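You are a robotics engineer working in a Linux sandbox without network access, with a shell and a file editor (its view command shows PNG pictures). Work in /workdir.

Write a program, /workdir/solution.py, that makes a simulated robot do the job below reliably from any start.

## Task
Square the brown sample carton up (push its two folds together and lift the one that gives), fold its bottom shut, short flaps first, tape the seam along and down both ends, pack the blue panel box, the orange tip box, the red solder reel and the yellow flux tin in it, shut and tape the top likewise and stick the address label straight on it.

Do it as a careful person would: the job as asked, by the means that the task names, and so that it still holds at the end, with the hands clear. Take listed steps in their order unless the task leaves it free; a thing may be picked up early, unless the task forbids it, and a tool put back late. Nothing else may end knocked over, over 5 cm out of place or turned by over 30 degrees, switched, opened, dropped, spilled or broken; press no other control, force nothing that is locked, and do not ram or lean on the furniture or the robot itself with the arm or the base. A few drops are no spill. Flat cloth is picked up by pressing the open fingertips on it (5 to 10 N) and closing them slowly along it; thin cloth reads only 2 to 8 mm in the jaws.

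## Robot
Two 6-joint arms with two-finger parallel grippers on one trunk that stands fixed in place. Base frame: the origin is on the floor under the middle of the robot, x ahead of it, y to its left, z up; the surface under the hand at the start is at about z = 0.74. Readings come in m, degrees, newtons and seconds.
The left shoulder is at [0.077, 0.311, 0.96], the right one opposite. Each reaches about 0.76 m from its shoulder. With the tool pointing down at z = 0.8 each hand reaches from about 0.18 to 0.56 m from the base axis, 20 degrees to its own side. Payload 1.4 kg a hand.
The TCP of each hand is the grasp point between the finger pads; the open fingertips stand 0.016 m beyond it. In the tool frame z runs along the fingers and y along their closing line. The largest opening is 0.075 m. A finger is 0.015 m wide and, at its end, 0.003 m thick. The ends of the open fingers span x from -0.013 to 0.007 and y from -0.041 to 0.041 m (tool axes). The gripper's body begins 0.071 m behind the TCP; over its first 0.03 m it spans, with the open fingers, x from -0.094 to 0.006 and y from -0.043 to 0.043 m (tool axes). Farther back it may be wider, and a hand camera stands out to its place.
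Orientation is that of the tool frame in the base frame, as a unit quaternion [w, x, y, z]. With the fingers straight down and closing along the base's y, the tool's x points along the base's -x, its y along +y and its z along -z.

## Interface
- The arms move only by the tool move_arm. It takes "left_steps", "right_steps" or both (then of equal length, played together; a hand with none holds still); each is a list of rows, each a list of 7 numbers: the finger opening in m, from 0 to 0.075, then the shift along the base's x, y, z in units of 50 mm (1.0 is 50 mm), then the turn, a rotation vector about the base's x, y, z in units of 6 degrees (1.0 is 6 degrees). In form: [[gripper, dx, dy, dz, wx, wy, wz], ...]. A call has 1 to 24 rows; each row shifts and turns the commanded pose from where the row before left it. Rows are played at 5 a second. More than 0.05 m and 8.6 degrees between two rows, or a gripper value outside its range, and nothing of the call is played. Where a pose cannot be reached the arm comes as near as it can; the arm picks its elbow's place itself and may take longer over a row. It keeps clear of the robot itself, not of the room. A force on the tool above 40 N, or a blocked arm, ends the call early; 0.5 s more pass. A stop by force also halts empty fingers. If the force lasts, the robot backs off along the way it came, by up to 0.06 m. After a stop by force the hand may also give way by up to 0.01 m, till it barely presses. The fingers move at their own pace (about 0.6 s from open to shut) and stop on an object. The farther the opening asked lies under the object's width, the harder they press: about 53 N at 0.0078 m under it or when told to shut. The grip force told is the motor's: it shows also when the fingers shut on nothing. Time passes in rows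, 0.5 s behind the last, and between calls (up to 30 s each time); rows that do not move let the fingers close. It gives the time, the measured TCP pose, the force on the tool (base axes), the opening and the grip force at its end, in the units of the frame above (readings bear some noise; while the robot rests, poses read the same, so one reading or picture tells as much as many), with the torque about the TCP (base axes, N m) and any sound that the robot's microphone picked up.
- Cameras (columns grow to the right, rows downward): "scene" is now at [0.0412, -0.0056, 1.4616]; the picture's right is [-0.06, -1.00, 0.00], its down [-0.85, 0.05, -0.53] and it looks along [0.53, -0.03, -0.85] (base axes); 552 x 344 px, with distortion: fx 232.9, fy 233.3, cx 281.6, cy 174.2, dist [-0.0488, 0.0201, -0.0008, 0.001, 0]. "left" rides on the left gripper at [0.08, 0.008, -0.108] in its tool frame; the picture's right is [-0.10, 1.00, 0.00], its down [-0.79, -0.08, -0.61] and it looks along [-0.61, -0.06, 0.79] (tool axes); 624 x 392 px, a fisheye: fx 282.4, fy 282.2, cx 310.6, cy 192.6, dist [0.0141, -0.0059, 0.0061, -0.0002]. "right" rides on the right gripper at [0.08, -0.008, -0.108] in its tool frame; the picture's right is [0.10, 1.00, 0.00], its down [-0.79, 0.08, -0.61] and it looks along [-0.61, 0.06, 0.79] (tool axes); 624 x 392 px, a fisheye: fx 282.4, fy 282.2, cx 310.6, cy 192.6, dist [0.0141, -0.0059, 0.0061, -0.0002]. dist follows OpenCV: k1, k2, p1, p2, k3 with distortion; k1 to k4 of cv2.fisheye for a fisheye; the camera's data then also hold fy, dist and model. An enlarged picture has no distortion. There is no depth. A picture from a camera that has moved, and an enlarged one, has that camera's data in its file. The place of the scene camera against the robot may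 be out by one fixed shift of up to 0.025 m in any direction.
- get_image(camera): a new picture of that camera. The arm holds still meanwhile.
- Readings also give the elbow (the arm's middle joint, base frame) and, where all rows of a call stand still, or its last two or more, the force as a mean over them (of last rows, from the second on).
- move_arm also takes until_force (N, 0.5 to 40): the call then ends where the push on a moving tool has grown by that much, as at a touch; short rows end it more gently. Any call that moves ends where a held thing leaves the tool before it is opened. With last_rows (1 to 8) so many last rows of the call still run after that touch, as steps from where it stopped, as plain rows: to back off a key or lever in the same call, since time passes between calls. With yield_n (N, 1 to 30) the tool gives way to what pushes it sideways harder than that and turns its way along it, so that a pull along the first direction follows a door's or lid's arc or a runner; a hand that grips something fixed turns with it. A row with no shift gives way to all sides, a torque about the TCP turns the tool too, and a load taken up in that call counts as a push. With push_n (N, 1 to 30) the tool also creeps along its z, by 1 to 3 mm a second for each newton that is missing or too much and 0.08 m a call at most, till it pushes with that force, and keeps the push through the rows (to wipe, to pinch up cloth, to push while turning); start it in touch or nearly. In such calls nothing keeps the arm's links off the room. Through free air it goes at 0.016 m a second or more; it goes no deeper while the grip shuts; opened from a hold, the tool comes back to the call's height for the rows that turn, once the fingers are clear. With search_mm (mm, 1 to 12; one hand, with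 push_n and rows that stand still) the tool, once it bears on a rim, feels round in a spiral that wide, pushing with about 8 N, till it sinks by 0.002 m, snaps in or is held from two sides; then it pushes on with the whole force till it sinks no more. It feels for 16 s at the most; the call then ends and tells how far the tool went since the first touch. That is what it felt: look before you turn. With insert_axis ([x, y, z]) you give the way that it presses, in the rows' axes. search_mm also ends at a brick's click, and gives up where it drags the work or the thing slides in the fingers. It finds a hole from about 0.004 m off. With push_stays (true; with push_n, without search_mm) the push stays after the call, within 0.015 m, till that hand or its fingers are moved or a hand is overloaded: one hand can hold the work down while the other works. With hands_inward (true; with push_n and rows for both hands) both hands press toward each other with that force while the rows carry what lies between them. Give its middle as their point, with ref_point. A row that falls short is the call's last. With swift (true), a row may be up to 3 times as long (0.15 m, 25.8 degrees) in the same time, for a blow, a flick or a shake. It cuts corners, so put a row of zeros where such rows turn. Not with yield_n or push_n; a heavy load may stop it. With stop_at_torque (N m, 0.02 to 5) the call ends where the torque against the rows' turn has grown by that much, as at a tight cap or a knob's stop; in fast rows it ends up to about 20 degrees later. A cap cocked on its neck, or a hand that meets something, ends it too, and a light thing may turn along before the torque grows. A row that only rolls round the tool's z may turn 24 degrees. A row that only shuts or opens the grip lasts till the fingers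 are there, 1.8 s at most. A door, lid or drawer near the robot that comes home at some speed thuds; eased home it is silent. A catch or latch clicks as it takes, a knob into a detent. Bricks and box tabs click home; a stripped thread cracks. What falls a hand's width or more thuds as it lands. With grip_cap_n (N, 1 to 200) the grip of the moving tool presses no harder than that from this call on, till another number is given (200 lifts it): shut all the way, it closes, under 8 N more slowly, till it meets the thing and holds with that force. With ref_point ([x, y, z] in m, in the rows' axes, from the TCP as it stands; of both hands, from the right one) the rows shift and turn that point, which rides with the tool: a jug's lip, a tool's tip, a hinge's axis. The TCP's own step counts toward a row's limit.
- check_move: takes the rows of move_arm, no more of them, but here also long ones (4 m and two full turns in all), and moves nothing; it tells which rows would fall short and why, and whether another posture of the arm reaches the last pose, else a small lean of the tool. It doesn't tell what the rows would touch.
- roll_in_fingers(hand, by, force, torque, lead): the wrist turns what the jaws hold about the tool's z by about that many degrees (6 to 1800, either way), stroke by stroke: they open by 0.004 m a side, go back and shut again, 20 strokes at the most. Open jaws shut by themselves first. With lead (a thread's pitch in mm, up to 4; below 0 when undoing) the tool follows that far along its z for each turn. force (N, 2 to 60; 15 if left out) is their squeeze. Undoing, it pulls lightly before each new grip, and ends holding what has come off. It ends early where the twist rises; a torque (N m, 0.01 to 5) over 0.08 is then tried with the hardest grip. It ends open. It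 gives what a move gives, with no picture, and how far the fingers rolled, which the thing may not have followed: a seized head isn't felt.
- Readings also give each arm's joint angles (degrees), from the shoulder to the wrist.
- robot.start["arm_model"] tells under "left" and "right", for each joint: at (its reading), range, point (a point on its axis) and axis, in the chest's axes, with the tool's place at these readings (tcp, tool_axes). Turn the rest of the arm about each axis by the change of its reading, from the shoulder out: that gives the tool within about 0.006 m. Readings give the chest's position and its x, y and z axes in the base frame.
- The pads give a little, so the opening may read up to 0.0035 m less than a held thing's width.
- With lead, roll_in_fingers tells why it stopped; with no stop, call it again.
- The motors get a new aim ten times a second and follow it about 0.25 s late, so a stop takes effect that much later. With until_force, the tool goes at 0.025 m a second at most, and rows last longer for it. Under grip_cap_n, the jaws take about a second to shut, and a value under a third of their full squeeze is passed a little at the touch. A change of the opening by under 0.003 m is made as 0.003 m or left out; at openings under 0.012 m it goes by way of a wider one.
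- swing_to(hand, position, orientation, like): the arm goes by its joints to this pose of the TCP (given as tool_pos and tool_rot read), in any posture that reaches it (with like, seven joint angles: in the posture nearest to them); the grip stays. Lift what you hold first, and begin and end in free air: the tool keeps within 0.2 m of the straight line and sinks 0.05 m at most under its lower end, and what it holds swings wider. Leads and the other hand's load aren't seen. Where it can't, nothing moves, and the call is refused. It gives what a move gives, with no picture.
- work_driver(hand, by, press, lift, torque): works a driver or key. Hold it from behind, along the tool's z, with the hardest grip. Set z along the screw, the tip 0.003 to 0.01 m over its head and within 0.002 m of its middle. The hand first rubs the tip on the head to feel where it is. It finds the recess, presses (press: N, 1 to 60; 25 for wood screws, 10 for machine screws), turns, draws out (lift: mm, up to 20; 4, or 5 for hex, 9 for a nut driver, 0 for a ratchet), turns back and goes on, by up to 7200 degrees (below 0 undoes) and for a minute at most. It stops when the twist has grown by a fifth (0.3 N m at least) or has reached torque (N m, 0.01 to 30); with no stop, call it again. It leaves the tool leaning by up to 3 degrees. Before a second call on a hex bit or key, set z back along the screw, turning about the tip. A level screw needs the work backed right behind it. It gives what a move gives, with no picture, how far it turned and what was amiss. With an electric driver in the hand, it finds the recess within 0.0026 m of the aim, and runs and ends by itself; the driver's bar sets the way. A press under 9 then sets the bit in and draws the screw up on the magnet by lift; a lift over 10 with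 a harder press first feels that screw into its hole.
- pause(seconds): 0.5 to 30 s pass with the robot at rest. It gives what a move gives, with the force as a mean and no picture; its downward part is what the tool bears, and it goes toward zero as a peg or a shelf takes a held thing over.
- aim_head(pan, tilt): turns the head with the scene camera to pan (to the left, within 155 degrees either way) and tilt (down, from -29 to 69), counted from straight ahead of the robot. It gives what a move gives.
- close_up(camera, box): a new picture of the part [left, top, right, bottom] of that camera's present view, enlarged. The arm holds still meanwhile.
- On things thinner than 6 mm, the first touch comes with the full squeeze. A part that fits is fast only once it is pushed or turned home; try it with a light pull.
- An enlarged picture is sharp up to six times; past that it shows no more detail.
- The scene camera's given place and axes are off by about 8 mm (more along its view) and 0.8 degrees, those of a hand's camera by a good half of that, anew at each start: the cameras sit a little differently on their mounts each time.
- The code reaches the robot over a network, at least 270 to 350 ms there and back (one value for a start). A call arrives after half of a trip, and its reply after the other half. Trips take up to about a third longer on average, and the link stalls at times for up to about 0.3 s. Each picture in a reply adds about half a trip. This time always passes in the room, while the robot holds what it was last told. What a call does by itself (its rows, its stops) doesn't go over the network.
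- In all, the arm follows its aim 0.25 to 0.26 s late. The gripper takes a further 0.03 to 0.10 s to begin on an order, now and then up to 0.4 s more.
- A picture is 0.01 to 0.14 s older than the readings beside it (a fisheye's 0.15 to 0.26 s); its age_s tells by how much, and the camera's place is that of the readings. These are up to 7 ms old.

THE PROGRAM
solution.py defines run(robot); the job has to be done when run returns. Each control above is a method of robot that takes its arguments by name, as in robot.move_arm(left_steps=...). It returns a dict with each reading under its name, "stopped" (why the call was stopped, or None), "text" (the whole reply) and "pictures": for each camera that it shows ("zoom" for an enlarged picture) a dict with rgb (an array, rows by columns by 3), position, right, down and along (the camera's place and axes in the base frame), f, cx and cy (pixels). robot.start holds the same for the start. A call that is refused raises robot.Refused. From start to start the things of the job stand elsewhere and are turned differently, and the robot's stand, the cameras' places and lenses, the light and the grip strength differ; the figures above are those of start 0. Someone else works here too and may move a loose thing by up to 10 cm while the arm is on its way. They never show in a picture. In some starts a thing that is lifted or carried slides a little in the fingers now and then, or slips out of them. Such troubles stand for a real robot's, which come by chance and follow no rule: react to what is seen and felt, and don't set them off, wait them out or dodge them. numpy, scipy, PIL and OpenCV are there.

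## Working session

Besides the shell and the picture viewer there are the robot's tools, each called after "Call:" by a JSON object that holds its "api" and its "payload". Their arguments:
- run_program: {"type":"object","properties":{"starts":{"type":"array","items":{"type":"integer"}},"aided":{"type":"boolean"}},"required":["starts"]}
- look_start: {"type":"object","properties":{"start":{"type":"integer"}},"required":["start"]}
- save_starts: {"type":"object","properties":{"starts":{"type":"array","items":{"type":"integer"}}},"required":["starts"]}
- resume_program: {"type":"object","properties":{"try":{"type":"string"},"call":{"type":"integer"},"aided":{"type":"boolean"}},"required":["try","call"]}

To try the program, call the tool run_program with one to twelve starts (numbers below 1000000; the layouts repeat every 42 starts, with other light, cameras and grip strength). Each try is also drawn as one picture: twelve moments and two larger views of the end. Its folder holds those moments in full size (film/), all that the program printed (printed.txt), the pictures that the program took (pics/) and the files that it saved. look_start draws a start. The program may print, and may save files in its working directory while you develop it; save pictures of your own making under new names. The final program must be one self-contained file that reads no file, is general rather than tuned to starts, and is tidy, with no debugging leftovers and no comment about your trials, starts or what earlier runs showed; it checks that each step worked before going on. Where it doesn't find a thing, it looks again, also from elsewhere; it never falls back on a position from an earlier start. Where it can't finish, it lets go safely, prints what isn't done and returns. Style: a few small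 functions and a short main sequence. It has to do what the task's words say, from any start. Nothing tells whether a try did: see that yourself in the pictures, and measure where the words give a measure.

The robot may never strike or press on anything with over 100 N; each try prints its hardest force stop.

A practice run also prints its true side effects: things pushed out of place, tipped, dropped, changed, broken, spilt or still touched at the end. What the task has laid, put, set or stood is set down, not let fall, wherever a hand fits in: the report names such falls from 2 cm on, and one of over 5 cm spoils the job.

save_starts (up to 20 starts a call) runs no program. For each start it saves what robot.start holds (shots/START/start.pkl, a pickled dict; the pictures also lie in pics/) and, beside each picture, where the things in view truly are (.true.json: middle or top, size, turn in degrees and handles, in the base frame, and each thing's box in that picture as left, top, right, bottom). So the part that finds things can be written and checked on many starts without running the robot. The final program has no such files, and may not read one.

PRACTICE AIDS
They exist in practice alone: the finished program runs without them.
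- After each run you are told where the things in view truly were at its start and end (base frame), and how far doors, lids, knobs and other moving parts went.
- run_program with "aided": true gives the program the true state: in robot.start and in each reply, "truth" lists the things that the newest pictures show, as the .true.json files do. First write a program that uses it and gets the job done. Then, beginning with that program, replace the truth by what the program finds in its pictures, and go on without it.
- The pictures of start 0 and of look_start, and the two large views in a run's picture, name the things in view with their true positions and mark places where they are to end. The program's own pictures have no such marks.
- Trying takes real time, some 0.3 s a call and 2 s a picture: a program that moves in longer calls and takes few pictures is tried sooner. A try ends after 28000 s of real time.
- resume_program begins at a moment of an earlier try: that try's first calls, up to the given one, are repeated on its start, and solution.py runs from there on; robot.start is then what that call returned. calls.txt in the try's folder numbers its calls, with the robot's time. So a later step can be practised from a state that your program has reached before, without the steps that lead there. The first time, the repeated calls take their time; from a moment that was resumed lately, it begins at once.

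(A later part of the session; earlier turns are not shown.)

Call:
{"api": "run_program", "payload": {"starts": [20,25,26,28], "aided": true}}

```text
start 20: the program ran to its end; ended at 141 s after 80 calls; force stops 1, the hardest at 40 N; side effects: so flux is still touched; picture: runs/146_start20/film.png
truly, at the start (base frame, m): brown sample carton middle [0.405, 0.098, 0.742], turned -59.0 degrees; blue panel box middle [0.554, 0.306, 0.759], turned -171.0 degrees; brown sample carton inside top [0.369, 0.076, 0.818], turned -59.0 degrees; orange tip box middle [0.636, -0.157, 0.752], turned -66.0 degrees; red solder reel middle [0.451, 0.5, 0.756], turned 95.0 degrees; yellow flux tin middle [0.757, -0.253, 0.755], turned 17.0 degrees; address label middle [0.309, 0.368, 0.815], turned -112.0 degrees; label feeder middle [0.34, 0.356, 0.777], turned -112.0 degrees; brown sample carton front bottom flap middle [0.331, 0.053, 0.742], turned to 0.0 degrees (shut 90.0, open 0.0); brown sample carton left bottom flap middle [0.317, 0.085, 0.748], turned to 0.0 degrees (shut 90.0, open 0.0); brown sample carton back bottom flap middle [0.409, -0.075, 0.751], turned to 0.0 degrees (shut 90.0, open 0.0); brown sample carton left wall middle [0.387, 0.128, 0.748], turned to 2.0 degrees (shut 90.0, open 0.0); brown sample carton back wall middle [0.483, -0.031, 0.751], turned to 178.0 degrees (shut 90.0, open 0.0); brown sample carton left top flap middle [0.458, 0.17, 0.748], turned to 0.0 degrees (shut 90.0, open 0.0); red tape gun middle [0.419, -0.256, 0.769], turned 10.0 degrees; brown sample carton front top flap middle [0.479, 0.142, 0.742], turned to 0.0 degrees (shut 90.0, open 0.0)
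truly, at the end (base frame, m): brown sample carton middle [0.405, 0.098, 0.742], turned -59.0 degrees; blue panel box middle [0.554, 0.306, 0.759], turned -171.0 degrees; brown sample carton inside top [0.369, 0.076, 0.818], turned -59.0 degrees; orange tip box middle [0.636, -0.157, 0.752], turned -66.0 degrees; red solder reel middle [0.451, 0.5, 0.756], turned 95.0 degrees; yellow flux tin middle [0.619, -0.321, 0.819], turned 171.0 degrees; address label middle [0.309, 0.368, 0.815], turned -112.0 degrees; red tape gun middle [0.419, -0.256, 0.769], turned 10.0 degrees; label feeder middle [0.34, 0.356, 0.777], turned -112.0 degrees; brown sample carton right wall middle [0.501, -0.061, 0.744], turned to 2.0 degrees (shut 90.0, open 0.0); brown sample carton right top flap middle [0.572, -0.018, 0.744], turned to -0.0 degrees (shut 90.0, open 0.0); brown sample carton back bottom flap middle [0.409, -0.075, 0.751], turned to 0.0 degrees (shut 90.0, open 0.0); brown sample carton back wall middle [0.483, -0.031, 0.751], turned to 178.0 degrees (shut 90.0, open 0.0); brown sample carton back top flap middle [0.557, 0.014, 0.751], turned to 0.0 degrees (shut 90.0, open 0.0); leaflet middle [0.795, 0.012, 0.873], turned -92.0 degrees; brown sample carton left wall middle [0.387, 0.128, 0.748], turned to 2.0 degrees (shut 90.0, open 0.0)
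truly, parts that move: brown sample carton front bottom flap turns from 90 (shut) to 0 (open) degrees: 0 at the start, 0 to 0 on the way, 0 at the end; brown sample carton left bottom flap turns from 90 (shut) to 0 (open) degrees: 0 at the start, 0 to 0 on the way, 0 at the end; brown sample carton back bottom flap turns from 90 (shut) to 0 (open) degrees: 0 at the start, 0 to 0 on the way, 0 at the end; brown sample carton left wall turns from 90 (shut) to 0 (open) degrees: 2 at the start, 2 to 2 on the way, 2 at the end; brown sample carton back wall turns from 90 (shut) to 0 (open) degrees: 178 at the start, 178 to 178 on the way, 178 at the end; brown sample carton left top flap turns from 90 (shut) to 0 (open) degrees: 0 at the start, 0 to 0 on the way, 0 at the end; brown sample carton front top flap turns from 90 (shut) to 0 (open) degrees: 0 at the start, 0 to 0 on the way, 0 at the end; brown sample carton right bottom flap turns from 90 (shut) to 0 (open) degrees: -0 at the start, -0 to -0 on the way, -0 at the end

start 25: the program ran to its end; ended at 324 s after 219 calls; force stops 1, the hardest at 40 N; side effects: none; picture: runs/146_start25/film.png
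truly, at the start (base frame, m): blue panel box middle [0.676, -0.099, 0.759], turned 72.0 degrees; brown sample carton inside top [0.397, -0.047, 0.818], turned -100.0 degrees; orange tip box middle [0.604, -0.563, 0.752], turned -1.0 degrees; red solder reel middle [0.612, 0.261, 0.756], turned -170.0 degrees; yellow flux tin middle [0.648, -0.21, 0.755], turned -133.0 degrees; address label middle [0.446, 0.196, 0.815], turned -100.0 degrees; brown sample carton back bottom flap middle [0.327, -0.186, 0.751], turned to 0.0 degrees (shut 90.0, open 0.0); brown sample carton left bottom flap middle [0.363, -0.005, 0.748], turned to 0.0 degrees (shut 90.0, open 0.0); brown sample carton back wall middle [0.411, -0.202, 0.751], turned to 178.0 degrees (shut 90.0, open 0.0); brown sample carton front bottom flap middle [0.353, -0.039, 0.742], turned to 0.0 degrees (shut 90.0, open 0.0); brown sample carton left wall middle [0.445, -0.02, 0.748], turned to 2.0 degrees (shut 90.0, open 0.0); brown sample carton back top flap middle [0.496, -0.217, 0.751], turned to 0.0 degrees (shut 90.0, open 0.0); label feeder middle [0.478, 0.19, 0.777], turned -100.0 degrees; brown sample carton front top flap middle [0.523, -0.07, 0.742], turned to 0.0 degrees (shut 90.0, open 0.0); brown sample carton left top flap middle [0.526, -0.034, 0.748], turned to 0.0 degrees (shut 90.0, open 0.0); red tape gun middle [0.469, -0.406, 0.769], turned 10.0 degrees
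truly, at the end (base frame, m): brown sample carton middle [0.41, -0.186, 0.742], turned -87.0 degrees; blue panel box middle [0.676, -0.099, 0.759], turned 72.0 degrees; orange tip box middle [0.604, -0.563, 0.752], turned -1.0 degrees; red solder reel middle [0.612, 0.261, 0.756], turned -170.0 degrees; yellow flux tin middle [0.648, -0.21, 0.755], turned -133.0 degrees; address label middle [0.446, 0.196, 0.815], turned -100.0 degrees; brown sample carton back wall middle [0.409, -0.177, 0.895], turned to 86.6 degrees (shut 90.0, open 0.0); brown sample carton right wall middle [0.415, -0.293, 0.819], turned to 93.4 degrees (shut 90.0, open 0.0); brown sample carton back bottom flap middle [0.323, -0.181, 0.895], turned to 0.0 degrees (shut 90.0, open 0.0); brown sample carton right bottom flap middle [0.333, -0.296, 0.818], turned to 0.8 degrees (shut 90.0, open 0.0); brown sample carton back top flap middle [0.495, -0.172, 0.895], turned to 0.0 degrees (shut 90.0, open 0.0); brown sample carton right top flap middle [0.497, -0.289, 0.818], turned to -0.0 degrees (shut 90.0, open 0.0); brown sample carton front bottom flap middle [0.323, -0.19, 0.742], turned to 1.1 degrees (shut 90.0, open 0.0); brown sample carton front top flap middle [0.496, -0.181, 0.742], turned to 1.0 degrees (shut 90.0, open 0.0); brown sample carton left wall middle [0.404, -0.069, 0.818], turned to 93.4 degrees (shut 90.0, open 0.0); brown sample carton left bottom flap middle [0.321, -0.074, 0.818], turned to 0.0 degrees (shut 90.0, open 0.0)
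truly, parts that move: brown sample carton back bottom flap turns from 90 (shut) to 0 (open) degrees: 0 at the start, 0 to 0 on the way, 0 at the end; brown sample carton left bottom flap turns from 90 (shut) to 0 (open) degrees: 0 at the start, 0 to 0 on the way, 0 at the end; brown sample carton back wall turns from 90 (shut) to 0 (open) degrees: 178 at the start, 45 to 178 on the way, 86.6 at the end; brown sample carton front bottom flap turns from 90 (shut) to 0 (open) degrees: 0 at the start, 0 to 1.2 on the way, 1.1 at the end; brown sample carton left wall turns from 90 (shut) to 0 (open) degrees: 2 at the start, 2 to 135 on the way, 93.4 at the end; brown sample carton back top flap turns from 90 (shut) to 0 (open) degrees: 0 at the start, 0 to 0 on the way, 0 at the end; brown sample carton front top flap turns from 90 (shut) to 0 (open) degrees: 0 at the start, 0 to 1.2 on the way, 1 at the end; brown sample carton left top flap turns from 90 (shut) to 0 (open) degrees: 0 at the start, 0 to 0 on the way, 0 at the end

start 26: the program ran to its end; ended at 492 s after 277 calls; force stops 0; side effects: none; picture: runs/146_start26/film.png
truly, at the start (base frame, m): blue panel box middle [0.694, 0.144, 0.759], turned 163.0 degrees; brown sample carton inside top [0.459, -0.025, 0.818], turned -110.0 degrees; orange tip box middle [0.715, -0.486, 0.752], turned -150.0 degrees; red solder reel middle [0.616, 0.38, 0.756], turned 151.0 degrees; yellow flux tin middle [0.409, -0.555, 0.755], turned 105.0 degrees; address label middle [0.423, 0.217, 0.815], turned -70.0 degrees; label feeder middle [0.454, 0.228, 0.777], turned -70.0 degrees; brown sample carton left bottom flap middle [0.433, 0.022, 0.748], turned to 0.0 degrees (shut 90.0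, open 0.0); brown sample carton front bottom flap middle [0.417, -0.01, 0.742], turned to 0.0 degrees (shut 90.0, open 0.0); brown sample carton back bottom flap middle [0.365, -0.15, 0.751], turned to 0.0 degrees (shut 90.0, open 0.0); brown sample carton back wall middle [0.446, -0.18, 0.751], turned to 178.0 degrees (shut 90.0, open 0.0); brown sample carton left wall middle [0.511, -0.007, 0.748], turned to 2.0 degrees (shut 90.0, open 0.0); brown sample carton back top flap middle [0.527, -0.21, 0.751], turned to 0.0 degrees (shut 90.0, open 0.0); brown sample carton left top flap middle [0.588, -0.035, 0.748], turned to 0.0 degrees (shut 90.0, open 0.0); red tape gun middle [0.469, -0.406, 0.769], turned 10.0 degrees; brown sample carton front top flap middle [0.579, -0.07, 0.742], turned to 0.0 degrees (shut 90.0, open 0.0)
truly, at the end (base frame, m): brown sample carton middle [0.419, -0.138, 0.742], turned -87.0 degrees; blue panel box middle [0.694, 0.144, 0.759], turned 163.0 degrees; brown sample carton inside top [0.377, -0.141, 0.818], turned -87.0 degrees; orange tip box middle [0.715, -0.486, 0.752], turned -150.0 degrees; red solder reel middle [0.616, 0.38, 0.756], turned 151.0 degrees; yellow flux tin middle [0.409, -0.555, 0.755], turned 105.0 degrees; address label middle [0.423, 0.217, 0.815], turned -70.0 degrees; brown sample carton back wall middle [0.418, -0.13, 0.895], turned to 86.8 degrees (shut 90.0, open 0.0); brown sample carton back bottom flap middle [0.332, -0.135, 0.895], turned to 0.4 degrees (shut 90.0, open 0.0); brown sample carton right wall middle [0.425, -0.246, 0.819], turned to 93.2 degrees (shut 90.0, open 0.0); brown sample carton back top flap middle [0.505, -0.125, 0.895], turned to 0.4 degrees (shut 90.0, open 0.0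); brown sample carton right bottom flap middle [0.343, -0.251, 0.818], turned to -0.0 degrees (shut 90.0, open 0.0); brown sample carton right top flap middle [0.507, -0.241, 0.818], turned to -0.0 degrees (shut 90.0, open 0.0); brown sample carton left wall middle [0.412, -0.022, 0.818], turned to 93.2 degrees (shut 90.0, open 0.0); brown sample carton front bottom flap middle [0.333, -0.143, 0.742], turned to 0.0 degrees (shut 90.0, open 0.0); brown sample carton front top flap middle [0.505, -0.133, 0.742], turned to 0.1 degrees (shut 90.0, open 0.0)
truly, parts that move: brown sample carton left bottom flap turns from 90 (shut) to 0 (open) degrees: 0 at the start, 0 to 0.3 on the way, 0.2 at the end; brown sample carton front bottom flap turns from 90 (shut) to 0 (open) degrees: 0 at the start, -0.1 to 0.1 on the way, 0 at the end; brown sample carton back bottom flap turns from 90 (shut) to 0 (open) degrees: 0 at the start, 0 to 0.6 on the way, 0.4 at the end; brown sample carton back wall turns from 90 (shut) to 0 (open) degrees: 178 at the start, 45 to 178 on the way, 86.8 at the end; brown sample carton left wall turns from 90 (shut) to 0 (open) degrees: 2 at the start, 2 to 135 on the way, 93.2 at the end; brown sample carton back top flap turns from 90 (shut) to 0 (open) degrees: 0 at the start, 0 to 0.5 on the way, 0.4 at the end; brown sample carton left top flap turns from 90 (shut) to 0 (open) degrees: 0 at the start, 0 to 0.2 on the way, 0.1 at the end; brown sample carton front top flap turns from 90 (shut) to 0 (open) degrees: 0 at the start, 0 to 0.1 on the way, 0.1 at the end

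start 28: the program ran to its end; ended at 75 s after 47 calls; force stops 1, the hardest at 40 N; side effects: so label is still touched; picture: runs/146_start28/film.png
truly, at the start (base frame, m): brown sample carton middle [0.396, 0.061, 0.742], turned -63.0 degrees; blue panel box middle [0.606, -0.013, 0.759], turned -66.0 degrees; brown sample carton inside top [0.359, 0.041, 0.818], turned -63.0 degrees; orange tip box middle [0.626, -0.455, 0.752], turned -10.0 degrees; red solder reel middle [0.49, 0.253, 0.756], turned -152.0 degrees; yellow flux tin middle [0.384, -0.452, 0.755], turned 10.0 degrees; address label middle [0.33, 0.324, 0.815], turned -91.0 degrees; label feeder middle [0.363, 0.323, 0.777], turned -91.0 degrees; red tape gun middle [0.419, -0.306, 0.769], turned 10.0 degrees; brown sample carton left top flap middle [0.453, 0.13, 0.748], turned to 0.0 degrees (shut 90.0, open 0.0); brown sample carton left wall middle [0.38, 0.092, 0.748], turned to 2.0 degrees (shut 90.0, open 0.0); brown sample carton right bottom flap middle [0.408, -0.141, 0.744], turned to -0.0 degrees (shut 90.0, open 0.0)
truly, at the end (base frame, m): brown sample carton middle [0.396, 0.061, 0.742], turned -63.0 degrees; blue panel box middle [0.606, -0.013, 0.759], turned -66.0 degrees; brown sample carton inside top [0.359, 0.041, 0.818], turned -63.0 degrees; orange tip box middle [0.626, -0.455, 0.752], turned -10.0 degrees; red solder reel middle [0.49, 0.253, 0.756], turned -152.0 degrees; yellow flux tin middle [0.384, -0.452, 0.755], turned 10.0 degrees; address label middle [0.325, 0.325, 0.912], turned -90.0 degrees; label feeder middle [0.363, 0.323, 0.777], turned -91.0 degrees; brown sample carton left wall middle [0.38, 0.092, 0.748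], turned to 2.0 degrees (shut 90.0, open 0.0); brown sample carton left top flap middle [0.453, 0.13, 0.748], turned to 0.0 degrees (shut 90.0, open 0.0); red tape gun middle [0.419, -0.306, 0.769], turned 10.0 degrees; brown sample carton left bottom flap middle [0.307, 0.054, 0.748], turned to 0.0 degrees (shut 90.0, open 0.0); brown sample carton front top flap middle [0.473, 0.1, 0.742], turned to 0.0 degrees (shut 90.0, open 0.0); brown sample carton front bottom flap middle [0.319, 0.021, 0.742], turned to 0.0 degrees (shut 90.0, open 0.0); brown sample carton right bottom flap middle [0.408, -0.141, 0.744], turned to -0.0 degrees (shut 90.0, open 0.0); brown sample carton back bottom flap middle [0.388, -0.112, 0.751], turned to 0.0 degrees (shut 90.0, open 0.0)
truly, parts that move: brown sample carton left top flap turns from 90 (shut) to 0 (open) degrees: 0 at the start, 0 to 0 on the way, 0 at the end; brown sample carton left wall turns from 90 (shut) to 0 (open) degrees: 2 at the start, 2 to 2 on the way, 2 at the end; brown sample carton right bottom flap turns from 90 (shut) to 0 (open) degrees: -0 at the start, -0 to -0 on the way, -0 at the end; brown sample carton left bottom flap turns from 90 (shut) to 0 (open) degrees: 0 at the start, 0 to 0 on the way, 0 at the end; brown sample carton back bottom flap turns from 90 (shut) to 0 (open) degrees: 0 at the start, 0 to 0 on the way, 0 at the end; brown sample carton back wall turns from 90 (shut) to 0 (open) degrees: 178 at the start, 178 to 178 on the way, 178 at the end; brown sample carton back top flap turns from 90 (shut) to 0 (open) degrees: 0 at the start, 0 to 0 on the way, 0 at the end; brown sample carton front top flap turns from 90 (shut) to 0 (open) degrees: 0 at the start, 0 to 0 on the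 way, 0 at the end
```

```bash
cd /workdir; for n in 28 20; do sed -n '/^trial/,$p' runs/146_start$n/log.txt | cut -c1-200; done;  sed -n '/^--- open/,$p' runs/146_start25/log.txt | sed 's/ q \[.*\] \[-\?[0-9 ]*\] \(-[0-9.]* [0-9.]*\)/ \1/; s/  */ /g' | cut -c1-170
```

```text
trial 28
   scoop 0.97 slope 62 [ 0. -1.  1.  0.]
   no match label feeder
#34 t=53 find feeder (0.363,0.321,-90,0) m0.19 err 0,-2,1
#35 L [2 1 3] [-1  0  2] w75 q [-23 -22 159  17  79  69] [-23 -22 158  17  79  69] lead [0. 0. 0. 0. 0. 0.]
#36 L [-1  0 -1] [-1  2  2] w75 q [-23 -22 159  17  79  69] [-23 -22 159  17  80  70] lead [ 0.   0.   0.5 -0.5 -0.   0.1]
  ! 37 move_arm ['stopped in row 4 (left hand): the force on the tool passed its limit at 40 N']
#37 L [-4  0  9] [1 1 0] w75 q [-21  -7 161  -1  80  72] [-21 -11 161   3  80  71] lead [-0.1  0.   0.3 -0.3 -0.2 -0.1]
#38 L [7 3 8] [-5  1 12] w75 q [-21  -6 161  -2  80  72] [-22  -8 162  -3  79  71] lead [-0.1  0.   0.3 -0.3 -0.2 -0.1]
#39 L [ 2 -1  1] [ 1  0 -2] w75 q [-21  -9 160   2  80  72] [-21  -9 160   2  80  72] lead [ 0.6  0.4 -0.2  1.9  0.8  0.4]
#40 L [2 0 1] [ 1 -1  0] w75 q [-21  -9 160   2  80  72] [-20  -9 160   3  81  72] lead [0.5 0.2 0.1 1.8 1.1 0.2]
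#41 L [-9 -2 -4] [-1  2  0] w55 q [-20 -10 157   6  81  72] [-19 -10 158   8  82  73] lead [0.1 0.2 0.5 1.4 0.7 0. ]
#42 L [-8 -2 -5] [ 0 -1  0] w30 q [-21 -16 157  12  80  71] [-20 -16 158  13  81  72] lead [0.1 0.2 0.5 1.4 0.7 0. ]
#43 L [-9 -2 -6] [2 0 1] w12 q [-22 -18 157  15  80  71] [-21 -18 158  16  81  71] lead [0.1 0.2 0.5 1.4 0.7 0. ]
#44 L [-9 -2 -5] [1 0 1] w0 q [-22 -19 158  15  80  70] [-22 -19 158  17  80  70] lead [0.1 0.2 0.5 1.4 0.7 0. ]
#45 L [-9 -2 -8] [-1 -1 -1] w0 q [-22 -24 154  24  80  70] [-22 -23 154  25  81  70] lead [0.1 0.2 0.5 1.4 0.7 0. ]
#46 L [-8 -1 -8] [ 0  0 -1] w0 q [-20 -25 135  43  81  73] [-20 -25 136  44  82  72] lead [0.1 0.2 0.5 1.4 0.7 0. ]
Hold(tcp=array([-0.016,  0.   ,  0.   ]), axes=array([[ 0.,  0.,  1.],
       [-1.,  0.,  0.],
       [ 0., -1.,  0.]]))
{'name': 'address label', 'centre': [0.325, 0.325, 0.912], 'size': [0.062, 0.1, 0.0], 'yaw': -90.0, 'tilt': 64, 'foot_top_z': [0.865, 0.958]}
== t  call 47  t=75
real 82 sim 75 calls 47
trial 20
#34 t=57 find tin (0.748,-0.249,-90,0) m0.01 err -9,4,0
#35 R [ 2 -1  3] [0 0 1] w0 q [ 0 76 36 26 87 77] [ 0 77 35 27 87 77] lead [0. 0. 0. 0. 0. 0.]
#36 R [2 0 0] [ 9  0 -1] w0 q [ 0 76 36 26 87 77] [ 0 76 37 25 87 77] lead [ 0.  -0.4  1.3 -0.7 -0.   0.2]
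#37 R [-1  1  5] [6 0 6] w0 q [ 0 78 37 25 87 77] [ 0 77 37 26 87 77] lead [ 0.1 -0.2  0.4  0.5  0.1  0.3]
#38 R [-4  1 -7] [-4  1  0] w0 q [-2 60 59 20 86 75] [-2 60 60 21 86 75] lead [-0.  -0.   0.1  0.6  0.1  0.1]
#39 t=68 find tin (0.721,-0.258,-90,0) m0.10 err 0,1,0
#41 t=73 find tin (0.720,-0.257,-90,0) m0.11 err -1,2,0
#42 R [ 5 -1 13] [-6 -1  1] w0 q [ 0 72 42 26 88 42] [ 0 70 42 25 87 42] lead [0. 0. 0. 0. 0. 0.]
#43 R [ 7  0 13] [4 0 2] w0 q [ 0 72 42 26 88 42] [ 0 72 40 26 88 42] lead [ 0.2  1.  -0.4  0.7  0.3  0. ]
#44 R [ 8  0 11] [-5  0  3] w0 q [ 0 72 42 26 88 42] [ 0 71 41 25 88 42] lead [0.2 1.3 0.8 0.7 0.3 0. ]
#45 R [10  1 19] [-4 -1 10] w0 q [ 0 73 43 24 88 42] [ 0 71 42 23 87 42] lead [ 0.2  1.5  1.5  1.3  0.2 -0.1]
  ! 46 move_arm ['stopped in row 8 (right hand): the force on the tool passed its limit at 40 N']
#46 R [-16  -5 -92] [1 0 2] w0 q [ 0 54 63 22 88 42] [ 0 65 59 24 89 42] lead [ 0.3  1.8  1.3  3.3  0.9 -0.2]
#47 R [-5  3 -6] [ 7  0 -2] w0 q [ 0 46 77 25 88 42] [ 0 47 77 26 89 42] lead [0. 0. 0. 0. 0. 0.]
#48 t=84 find tin (0.711,-0.244,-90,0) m0.02 err -8,4,0
#51 t=90 find tin (0.710,-0.244,-90,0) m0.03 err -9,4,0
#52 R [ 2 -2  6] [5 2 0] w0 q [ 1 72 41 26 88 42] [ 1 72 41 26 88 42] lead [0. 0. 0. 0. 0. 0.]
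#53 R [-1  0 -2] [-11   0   0] w0 q [ 1 72 41 26 88 42] [ 2 72 42 25 88 42] lead [ 0.1  0.2  0.5 -0.4  0.1  0.1]
#54 R [0 0 7] [3 0 7] w0 q [ 1 73 42 24 88 42] [ 1 72 42 25 87 42] lead [ 0.1  0.4 -0.3  0.2  0.   0.2]
#55 R [-2  1 -8] [ 0  0 -1] w0 q [ 2 55 64 20 88 42] [ 2 56 64 21 88 43] lead [ 0.2  0.5 -0.6  0.5  0.3  0.2]
#56 t=100 find tin (0.674,-0.242,-90,0) m0.02 err -45,6,0
#59 t=107 find tin (0.674,-0.242,-90,0) m0.02 err -45,6,0
   no match yellow flux tin
   no match yellow flux tin
#71 t=123 find tin (0.617,-0.319,-90,0) m0.01 err -7,6,0
   hand sees yellow [ 20 -12] 0
== t  call 80  t=140
real 135 sim 140 calls 80
--- open (0, 0)
#63 t=122 find carton (0.411,-0.042,-85,2) m0.03 err -2,-2,0 tilt 0 bw=178 fbf=0 lbf=0 ltf=0 lw=2 rbf=0 rtf=0 rw=2
#65 L [-1 -1 2] [-1 0 2] w0 R [ 1 -1 3] [-1 -1 1] w60 q [ 32 26 137 -21 99 49] [ 32 26 137 -21 99 49] lead [0. 0. 0. 0. 0. 0.] q [-15 42 99 37 56 -7] [-14 42 99 38 56 -7]
#67 L [-1 0 14] [-11 6 22] w0 R [0 0 8] [-3 0 5] w59 q [ 32 31 137 -27 99 49] [ 32 28 138 -24 99 49] lead [-0.2 0.5 -0. -0.4 -0.2 -0.2] q [-15 45 100 33 56 -7] [-14 44 99
#69 L [ 0 -1 2] [-1 1 2] w0 q [ 32 28 137 -23 99 49] [ 32 28 138 -24 99 49] lead [-0.2 0.5 -0. -0.4 -0.2 -0.2] [413 -40] -86.0 0 bw=178 lw=2 rw=2
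#71 R [-1 1 -4] [ 2 -2 -1] w60 q [-15 43 100 36 56 -7] [-15 44 99 36 56 -7] lead [-0.1 0.2 0.3 -0.4 -0.2 0.2] [413 -40] -86.0 0 bw=178 lw=2 rw=2
#73 R [0 0 0] [1 1 0] w60 q [-15 43 100 36 56 -7] [-14 43 100 36 56 -7] lead [-0.1 -0.4 0.4 -0.3 -0.1 -0.2] [413 -40] -86.0 0 bw=178 lw=2 rw=2
#75 R [ 0 -2 -1] [ 1 -1 -3] w60 q [-10 41 104 30 56 -1] [-10 41 104 31 56 -2] lead [-0.1 -0.2 0.2 -0.1 -0.2 -0.3] [413 -27] -87.0 0 bw=178 lw=2 rw=2
#77 L [ 1 -5 3] [-3 6 2] w0 R [-4 8 2] [ 2 -5 -1] w60 q [ 32 28 137 -23 99 49] [ 32 28 137 -23 98 49] lead [-0.3 0.7 -0.4 0.2 -0.2 0.1] q [-11 41 103 32 56 -3] [-10 41 10
#79 L [ 2 -8 4] [-2 12 4] w0 R [-5 9 2] [ 2 -11 -1] w60 q [ 32 28 137 -23 99 49] [ 33 28 137 -24 98 50] lead [-0.3 0.7 -0.4 0.2 -0.2 0.1] q [-11 41 103 32 56 -3] [-10 41 
#81 L [ 2 -8 5] [-3 14 2] w0 R [-9 12 1] [ 2 -15 0] w61 q [ 32 28 137 -23 99 49] [ 32 28 137 -24 98 50] lead [-0.3 0.7 -0.4 0.2 -0.2 0.1] q [-11 40 103 33 56 -3] [-10 40 
#83 L [ 3 -8 4] [-2 14 1] w0 R [-12 11 0] [ 3 -16 -1] w61 q [ 32 28 137 -23 99 49] [ 32 28 137 -24 98 50] lead [-0.3 0.7 -0.4 0.2 -0.2 0.1] q [-11 39 103 35 56 -2] [-10 3
#85 L [ 6 -4 5] [-2 13 0] w0 R [-12 14 -2] [ 4 -16 -1] w61 q [ 32 28 137 -23 99 49] [ 32 28 137 -24 99 50] lead [-0.3 0.7 -0.4 0.2 -0.2 0.1] q [ -8 34 104 35 61 0] [ -7 3
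#87 L [13 -5 6] [ 0 11 -1] w0 R [-12 11 -4] [ 0 -11 2] w60 q [ 32 28 138 -25 98 47] [ 32 28 137 -26 98 48] lead [-0.3 0.7 -0.4 0.2 -0.2 0.1] q [ -4 29 104 37 68 2] [ -3 3
#89 L [20 -9 13] [ 1 9 -1] w0 R [-11 7 -3] [ 4 -9 4] w60 q [ 32 27 139 -26 97 44] [ 31 27 137 -29 96 45] lead [-0.3 0.7 -0.4 0.2 -0.2 0.1] q [ 3 24 104 40 77 5] [ 3 25 10
#91 L [ 22 -11 21] [-3 11 2] w0 R [-8 6 -1] [ 0 -7 4] w52 q [ 34 28 136 -26 97 44] [ 34 28 135 -29 97 44] lead [-0.3 0.7 -0.4 0.2 -0.2 0.1] q [ 3 22 101 45 76 2] [ 3 22 1
#93 L [ 11 -13 10] [-2 9 0] w0 R [-3 7 2] [ 2 -7 6] w52 q [ 34 28 136 -26 97 44] [ 34 29 136 -29 96 44] lead [ 0.1 1.6 0.5 2.7 -0.1 -0.5] q [ 3 22 101 45 76 2] [ 4 22 101
#95 L [-6 -4 -2] [-1 5 0] w0 R [ 4 6 -4] [ 2 -3 4] w43 q [ 36 30 134 -27 97 46] [ 37 30 134 -26 96 47] lead [-0. 1.6 1. 5.2 0.6 -0.8] q [ 4 21 98 49 76 2] [ 4 21 98 47 75
#97 L [-4 3 -3] [-1 4 -1] w0 R [ 3 0 -7] [ 1 -4 3] w35 q [ 38 32 132 -27 97 49] [ 38 32 132 -26 97 48] lead [-0.4 1.4 1. 4.8 1.3 -1. ] q [ 5 20 97 51 76 3] [ 5 21 98 49 7
#99 L [ 2 7 -2] [-1 6 1] w0 R [ 3 -2 -5] [ 1 -3 5] w27 q [ 38 35 134 -37 93 53] [ 37 34 134 -36 94 52] lead [-0.4 1.4 0.9 4. 1.4 -0.8] q [ 6 20 96 51 77 5] [ 6 20 97 50 7
 ! 100 move_arm ['stopped in row 8 (left hand): the force on the tool passed its limit at 40 N']
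#101 L [ 4 21 -1] [ 0 1 -1] w0 R [ 5 -11 1] [ 0 -1 0] w27 q [ 38 39 135 -48 89 58] [ 37 36 136 -43 92 56] lead [ 0. 1.6 0.7 3.3 0.7 -0.5] q [ 8 20 96 50 77 7] [ 8 20 97 5
#103 L [ 2 20 -3] [-8 14 18] w0 R [ 4 -8 0] [ 0 -3 3] w27 q [ 38 39 135 -48 89 58] [ 36 38 136 -47 91 57] lead [ 0. 1.6 0.7 3.3 0.7 -0.5] q [ 8 20 96 50 77 7] [ 8 19 97 4
#105 R [-2 -5 -9] [-2 -1 -1] w27 q [ 6 19 87 62 77 5] [ 6 19 89 61 78 5] lead [-0.3 -0.4 1.1 -1.1 2. -0.3] [ 426 -105] -88.0 11 bw=109 lw=70 rw=70
#107 L [-21 19 -40] [ 2 -1 -4] w0 q [ 36 27 138 -38 87 57] [ 36 30 138 -35 88 56] lead [ 0. 1.6 0.7 3.3 0.7 -0.5] [406 -92] -84.0 10 bw=112 lw=67 rw=67
#108 t=175 find carton (0.419,-0.095,-81,72) m0.05 err 13,-3,3 tilt 10 bbf=0 bw=112 fbf=0 lbf=0 ltf=0 lw=67 rbf=0 rtf=0 rw=67
--- open (0.0045, -0.0015)
#113 t=182 find carton (0.406,-0.103,-85,32) m0.03 err -1,0,1 tilt 0 bbf=0 btf=0 bw=146 fbf=1 ftf=1 lbf=0 ltf=0 lw=33
 moved carton 23 0.485
#116 t=185 find carton (0.406,-0.103,-85,32) m0.03 err -1,0,0 tilt 0 bbf=0 btf=0 bw=146 lbf=0 ltf=0 lw=33 rbf=0 rtf=0 rw=33
#118 L [ 0 -1 3] [-2 2 3] w0 R [ 1 -2 1] [1 1 2] w60 q [ 30 35 116 2 75 46] [ 31 35 116 2 75 46] lead [0. 0. 0. 0. 0. 0.] q [-13 28 98 48 71 -11] [-13 28 98 48 71 -11] le
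#120 L [0 0 0] [-1 0 0] w0 R [-1 0 -1] [1 0 1] w60 q [ 30 35 116 2 75 46] [ 30 35 116 2 75 46] lead [-0.1 0.3 0.1 -0.3 -0. 0.1] q [-13 28 98 48 71 -11] [-13 28 98 47 71 -
#122 L [-1 0 13] [-3 4 9] w0 R [1 0 2] [0 0 1] w60 q [ 30 39 116 -2 75 46] [ 30 37 116 0 74 47] lead [-0.1 0.4 0.1 -0.4 0. 0.2] q [-13 30 101 43 71 -11] [-13 29 101 43 71
#124 L [-4 2 -6] [ 1 -1 -2] w0 q [ 30 36 115 2 75 46] [ 30 37 116 2 74 46] lead [-0.1 0.4 0.1 -0.4 0. 0.2] [ 407 -103] -86.0 0 bw=146 lw=33 rw=33
#126 L [ 3 -1 -1] [ 4 -1 -3] w0 q [ 30 36 115 2 75 46] [ 30 36 114 3 76 46] lead [ 0.2 -0.3 -0.4 0.2 0.7 -0.2] [ 407 -103] -86.0 0 bw=146 lw=33 rw=33
#128 L [0 1 0] [ 1 -1 -1] w0 q [ 30 36 115 2 75 46] [ 30 36 115 2 75 46] lead [ 0.1 -0.6 0.3 -0.1 0.3 -0. ] [ 407 -103] -86.0 0 bw=146 lw=33 rw=33
#130 R [ 0 2 -2] [-2 0 -1] w60 q [-13 29 101 43 71 -10] [-13 29 101 43 70 -10] lead [ 0.1 0.1 -0.1 0.1 -0.2 -0.1] [ 407 -103] -86.0 0 bw=146 lw=33 rw=33
#132 R [-1 0 -1] [ 0 1 -1] w60 q [-13 29 101 43 71 -10] [-13 29 101 44 71 -10] lead [-0.1 -0.3 0. 0.1 -0.1 -0. ] [ 407 -103] -86.0 0 bw=146 lw=33 rw=33
#134 R [ 0 -2 1] [ 2 0 -1] w60 q [ -8 27 104 40 71 -5] [ -8 27 105 40 72 -5] lead [-0. -0.6 0.3 -0.4 0.1 0.1] [407 -91] -86.0 0 bw=146 lw=33 rw=33
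#136 L [ 7 -18 16] [ 0 1 -1] w0 R [-6 16 2] [-1 1 0] w60 q [ 30 36 115 2 75 46] [ 31 35 115 0 73 46] lead [ 0.1 -0.6 0.3 -0.2 0.1 0.1] q [ -9 27 104 41 71 -6] [ -8 27 104
#138 L [ 1 -3 6] [-3 1 2] w0 R [-1 1 2] [ 0 0 -1] w60 q [ 30 36 115 2 75 46] [ 30 35 115 2 75 46] lead [ 0.1 -0.6 0.3 -0.2 0.1 0.1] q [ -9 27 104 41 71 -6] [ -9 27 104 41
#140 R [-2 2 -1] [-1 1 -2] w60 q [-11 24 96 52 71 -9] [-11 24 97 52 71 -8] lead [-0. -0.6 0.3 -0.4 0.1 0.1] [407 -84] -87.0 0 bw=144 lw=35 rw=35
#142 L [-1 0 0] [ 1 -1 -3] w0 q [ 28 27 115 12 74 44] [ 28 27 115 12 74 44] lead [ 0.1 -0.6 0.3 -0.2 0.1 0.1] [407 -84] -87.0 0 bw=144 lw=35 rw=35
#143 t=210 find carton (0.406,-0.084,-86,33) m0.03 err -1,0,0 tilt 0 bbf=0 btf=0 bw=144 lbf=0 ltf=0 lw=35 rbf=0 rtf=0 rw=35
--- open (0, -0.002)
#146 t=214 find carton (0.405,-0.084,-86,34) m0.03 err -2,0,0 tilt 0 bbf=0 btf=0 bw=144 lbf=0 ltf=0 lw=35 rbf=0 rtf=0 rw=35
#148 L [1 0 2] [0 1 2] w0 R [0 0 3] [ 3 -1 0] w60 q [ 30 35 113 10 79 42] [ 30 35 113 10 79 42] lead [0. 0. 0. 0. 0. 0.] q [-10 25 101 45 72 -7] [-10 25 101 46 72 -7] lea
#150 L [ 1 -1 12] [-1 2 9] w0 R [ 0 -1 1] [1 0 3] w60 q [ 30 39 113 5 79 42] [ 30 37 113 7 79 42] lead [ 0.1 0.3 -0.1 0.1 0. -0.1] q [-10 27 104 40 72 -7] [-10 27 104 40 
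#152 L [ 1 0 -3] [-1 0 0] w0 q [ 30 36 113 8 79 42] [ 30 37 113 7 79 42] lead [ 0.1 0.3 -0.1 0.1 0. -0.1] [407 -84] -87.0 0 bw=144 lw=35 rw=35
#154 R [ 0 0 -2] [0 0 1] w60 q [ -9 26 104 41 72 -6] [-10 27 104 41 72 -7] lead [-0. 0.3 0.1 -0.2 -0. 0.1] [407 -84] -87.0 0 bw=144 lw=35 rw=35
#156 R [-1 0 -2] [-2 -1 0] w60 q [ -9 26 104 41 72 -6] [ -9 27 104 41 72 -6] lead [ 0.2 -0.1 0.1 -0.1 0.3 0.3] [407 -84] -87.0 0 bw=144 lw=35 rw=35
#158 R [ 0 -1 0] [ 4 0 -2] w60 q [ -9 26 104 41 72 -6] [ -9 26 104 41 73 -6] lead [ 0.2 -0.4 0.2 -0.3 0.3 0.3] [407 -84] -87.0 0 bw=144 lw=35 rw=35
#160 R [-1 -2 0] [-4 0 0] w60 q [ -4 25 107 39 73 -1] [ -4 25 107 39 73 -1] lead [ 0.1 -0.5 0.3 -0.3 0.1 0.1] [407 -73] -88.0 0 bw=144 lw=35 rw=35
#162 L [ 0 -6 3] [ 1 2 -2] w0 R [-2 10 2] [-1 -2 2] w60 q [ 30 36 113 8 79 42] [ 30 36 113 8 78 42] lead [ 0.2 -0.1 -0.3 0.9 0.2 -0.2] q [ -6 25 106 39 73 -2] [ -5 25 106
#164 L [ 1 -8 5] [ 1 5 -1] w0 R [-3 13 3] [-1 -5 4] w60 q [ 30 36 113 8 79 42] [ 30 36 113 7 78 42] lead [ 0.2 -0.1 -0.3 0.9 0.2 -0.2] q [ -6 25 106 39 73 -2] [ -5 25 106
#166 L [ 1 -9 6] [-2 11 -4] w0 R [-2 22 10] [ 2 -10 7] w60 q [ 30 36 113 8 79 42] [ 30 36 113 8 78 42] lead [ 0.2 -0.1 -0.3 0.9 0.2 -0.2] q [ -3 24 106 40 75 -1] [ -3 23 
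#168 L [-2 -9 8] [-2 7 -1] w0 R [ 0 32 10] [ 4 -7 7] w53 q [ 32 38 110 9 79 41] [ 33 37 110 9 78 41] lead [ 0.2 -0.1 -0.3 0.9 0.2 -0.2] q [ -3 21 104 45 75 -5] [ -3 20 10
#170 L [ -1 -10 2] [-2 6 -4] w0 R [ 0 17 5] [ 2 -5 8] w53 q [ 32 38 110 9 79 41] [ 33 38 110 8 78 41] lead [-0.4 0.6 -0.1 0.8 1. -0.6] q [ -3 21 104 45 75 -5] [ -3 20 104
#172 L [ 1 5 -2] [ 0 6 -2] w0 R [-7 2 -8] [ 0 -4 5] w48 q [ 34 39 108 8 79 43] [ 34 39 108 8 79 43] lead [-1. 0.3 0.2 1.4 2. -0.8] q [ -3 20 101 48 75 -4] [ -3 20 102 48 
#174 L [7 4 5] [-1 6 -1] w0 R [ 2 -26 -10] [-1 -3 5] w36 q [ 35 40 106 7 78 45] [ 35 40 106 6 79 45] lead [-0.6 0.3 0.2 1.1 1.7 -0.4] q [ -2 19 100 50 75 -3] [ -2 20 101 
#176 L [5 1 3] [0 7 0] w0 R [ 4 -10 -3] [ 1 -5 6] w36 q [ 35 40 106 7 78 45] [ 35 40 106 6 78 45] lead [-0.2 1. 0. 1.2 0.9 -0.6] q [ -2 19 100 50 75 -3] [ -1 18 101 48 78
#178 L [ 3 -1 2] [0 5 0] w0 R [7 7 5] [-1 -2 6] w27 q [ 35 42 109 -4 72 48] [ 35 42 109 -4 72 48] lead [-0. 1.3 0.1 1.4 0.4 -0.5] q [ 0 18 100 51 75 -1] [ 0 18 99 50 74 -
#180 L [ 3 -3 2] [-3 7 0] w0 R [6 8 5] [ 0 -1 9] w27 q [ 35 42 109 -4 72 48] [ 35 42 109 -5 72 48] lead [ 0. 1.3 0.6 1.2 0.4 -0.5] q [ 0 18 100 51 75 -1] [ 0 18 99 50 74 
#182 L [ 1 -9 10] [-1 2 0] w0 R [2 4 3] [4 1 8] w27 q [ 35 44 112 -16 67 52] [ 35 44 111 -17 65 53] lead [ 0.1 1.2 0.8 1.9 0.6 -0.4] q [ 2 18 100 49 76 1] [ 2 18 100 50 7
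#184 L [ 1 -9 9] [-1 1 -1] w0 R [2 4 2] [2 0 8] w27 q [ 35 44 112 -16 67 52] [ 35 44 112 -18 65 53] lead [-0.2 1.6 1.1 2.7 1.7 -0.7] q [ 2 18 100 49 76 1] [ 2 18 100 50 7
#186 L [ 3 -5 8] [1 0 1] w0 R [-11 -4 -4] [3 1 6] w27 q [ 33 47 116 -29 61 56] [ 33 46 116 -31 60 56] lead [-0.5 1.8 1.3 3.9 2.7 -1.2] q [ 7 19 102 46 77 6] [ 7 18 103 48
#188 L [ 0 -2 2] [ 1 0 -1] w0 R [-5 -2 -6] [-2 1 6] w27 q [ 33 47 116 -29 61 56] [ 33 47 116 -30 60 56] lead [-0.7 2.2 1.3 5.1 2.8 -1.4] q [ 7 19 102 46 77 6] [ 7 19 103 
#190 L [-19 23 -39] [ 2 -1 -2] w0 q [ 25 34 125 -22 55 49] [ 25 36 126 -17 59 48] lead [-0.7 2.2 1.4 5.3 3.3 -1.5] [ 413 -198] -88.0 0 bw=57 lw=122 rw=122
#193 R [ 1 -7 -9] [-1 2 3] w27 q [ 10 19 103 44 78 9] [ 9 20 104 42 79 8] lead [-1.3 0.5 1. -1.6 4.3 -1.4] [ 413 -203] -88.0 0 bw=49 lw=131 rw=131
#195 R [ 6 -19 -6] [ 1 -1 7] w27 q [ 12 20 105 41 78 11] [ 11 21 105 40 81 10] lead [-1.5 0.3 1.4 -2. 3.1 -1.6] [ 413 -210] -88.0 0 bw=45 lw=135 rw=135
#197 R [ 6 -18 -6] [ 0 -3 6] w27 q [ 12 20 105 41 78 11] [ 11 20 106 39 81 10] lead [-1. 0.4 1.6 -2.1 0.4 -1.1] [ 413 -210] -88.0 0 bw=45 lw=135 rw=135
#199 R [ 5 -11 0] [ 0 -2 9] w27 q [ 14 21 105 39 79 12] [ 12 21 106 39 80 11] lead [-0.5 0.6 1.4 -1.6 -1.4 -0.5] [ 412 -196] -87.0 0 bw=45 lw=135 rw=135
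#201 R [ 4 -5 0] [ 0 -3 9] w27 q [ 14 21 105 39 79 12] [ 13 21 106 38 80 12] lead [ 0.1 0.8 1. -1.1 -1.8 0.1] [ 411 -189] -87.0 0 bw=45 lw=135 rw=135
#204 R [-7 7 -6] [1 0 0] w27 q [ 11 20 104 42 78 10] [ 12 21 105 42 76 11] lead [ 0.1 1. 0.7 -0.5 -2.4 0.3] [ 410 -185] -87.0 0 bw=46 lw=133 rw=133
#206 R [ 2 6 -1] [-1 1 0] w27 q [ 7 19 102 46 77 6] [ 7 19 102 46 76 6] lead [-0.2 0.5 0.1 -0.3 -0.8 -0. ] [ 410 -185] -87.0 0 bw=60 lw=119 rw=119
#208 R [2 3 3] [-4 0 1] w27 q [ 2 18 100 49 76 1] [ 2 18 100 50 75 1] lead [-0.2 0.1 0.3 0.1 0.3 -0.4] [ 410 -185] -87.0 0 bw=73 lw=106 rw=106
#210 R [2 1 3] [4 2 4] w27 q [ 0 18 100 50 76 -1] [ 0 18 100 50 75 -1] lead [-0.3 0.1 0.7 -0.1 0.9 -0.5] [ 410 -185] -87.0 0 bw=78 lw=102 rw=102
#212 R [2 2 4] [-1 0 4] w30 q [ -1 19 100 51 75 -2] [ 0 18 99 51 75 -1] lead [-0.4 0.5 0.7 0.1 1. -0.7] [ 410 -185] -87.0 0 bw=80 lw=99 rw=99
#214 L [ 0 -2 0] [ 0 0 -1] w0 R [2 1 4] [0 1 5] w30 q [-26 -3 101 81 90 -6] [-26 -3 102 81 90 -6] lead [0. 0. 0. 0. 0. 0.] q [ -1 19 100 51 75 -2] [-1 18 99 51 75 -2] lea
#216 R [-5 -4 -9] [-2 0 -1] w30 q [-3 17 90 62 75 -4] [-3 18 91 62 76 -4] lead [-0.6 0.9 1. 0.1 1.1 -0.9] [ 410 -186] -87.0 0 bw=86 lw=93 rw=93
#218 L [21 10 -4] [-2 -2 -2] w0 q [-29 1 86 93 90 -9] [-29 0 87 87 90 -9] lead [0. 0. 0. 0. 0. 0.] [ 410 -186] -87.0 0 bw=86 lw=93 rw=93
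#219 t=323 find carton (0.409,-0.188,-87,95) m0.01 err -1,-2,0 tilt 0 bbf=0 btf=0 bw=86 fbf=1 ftf=1 lw=93 rbf=0 rtf=0 rw=93
== t call 219 t=323
real 376 sim 323 calls 219
```

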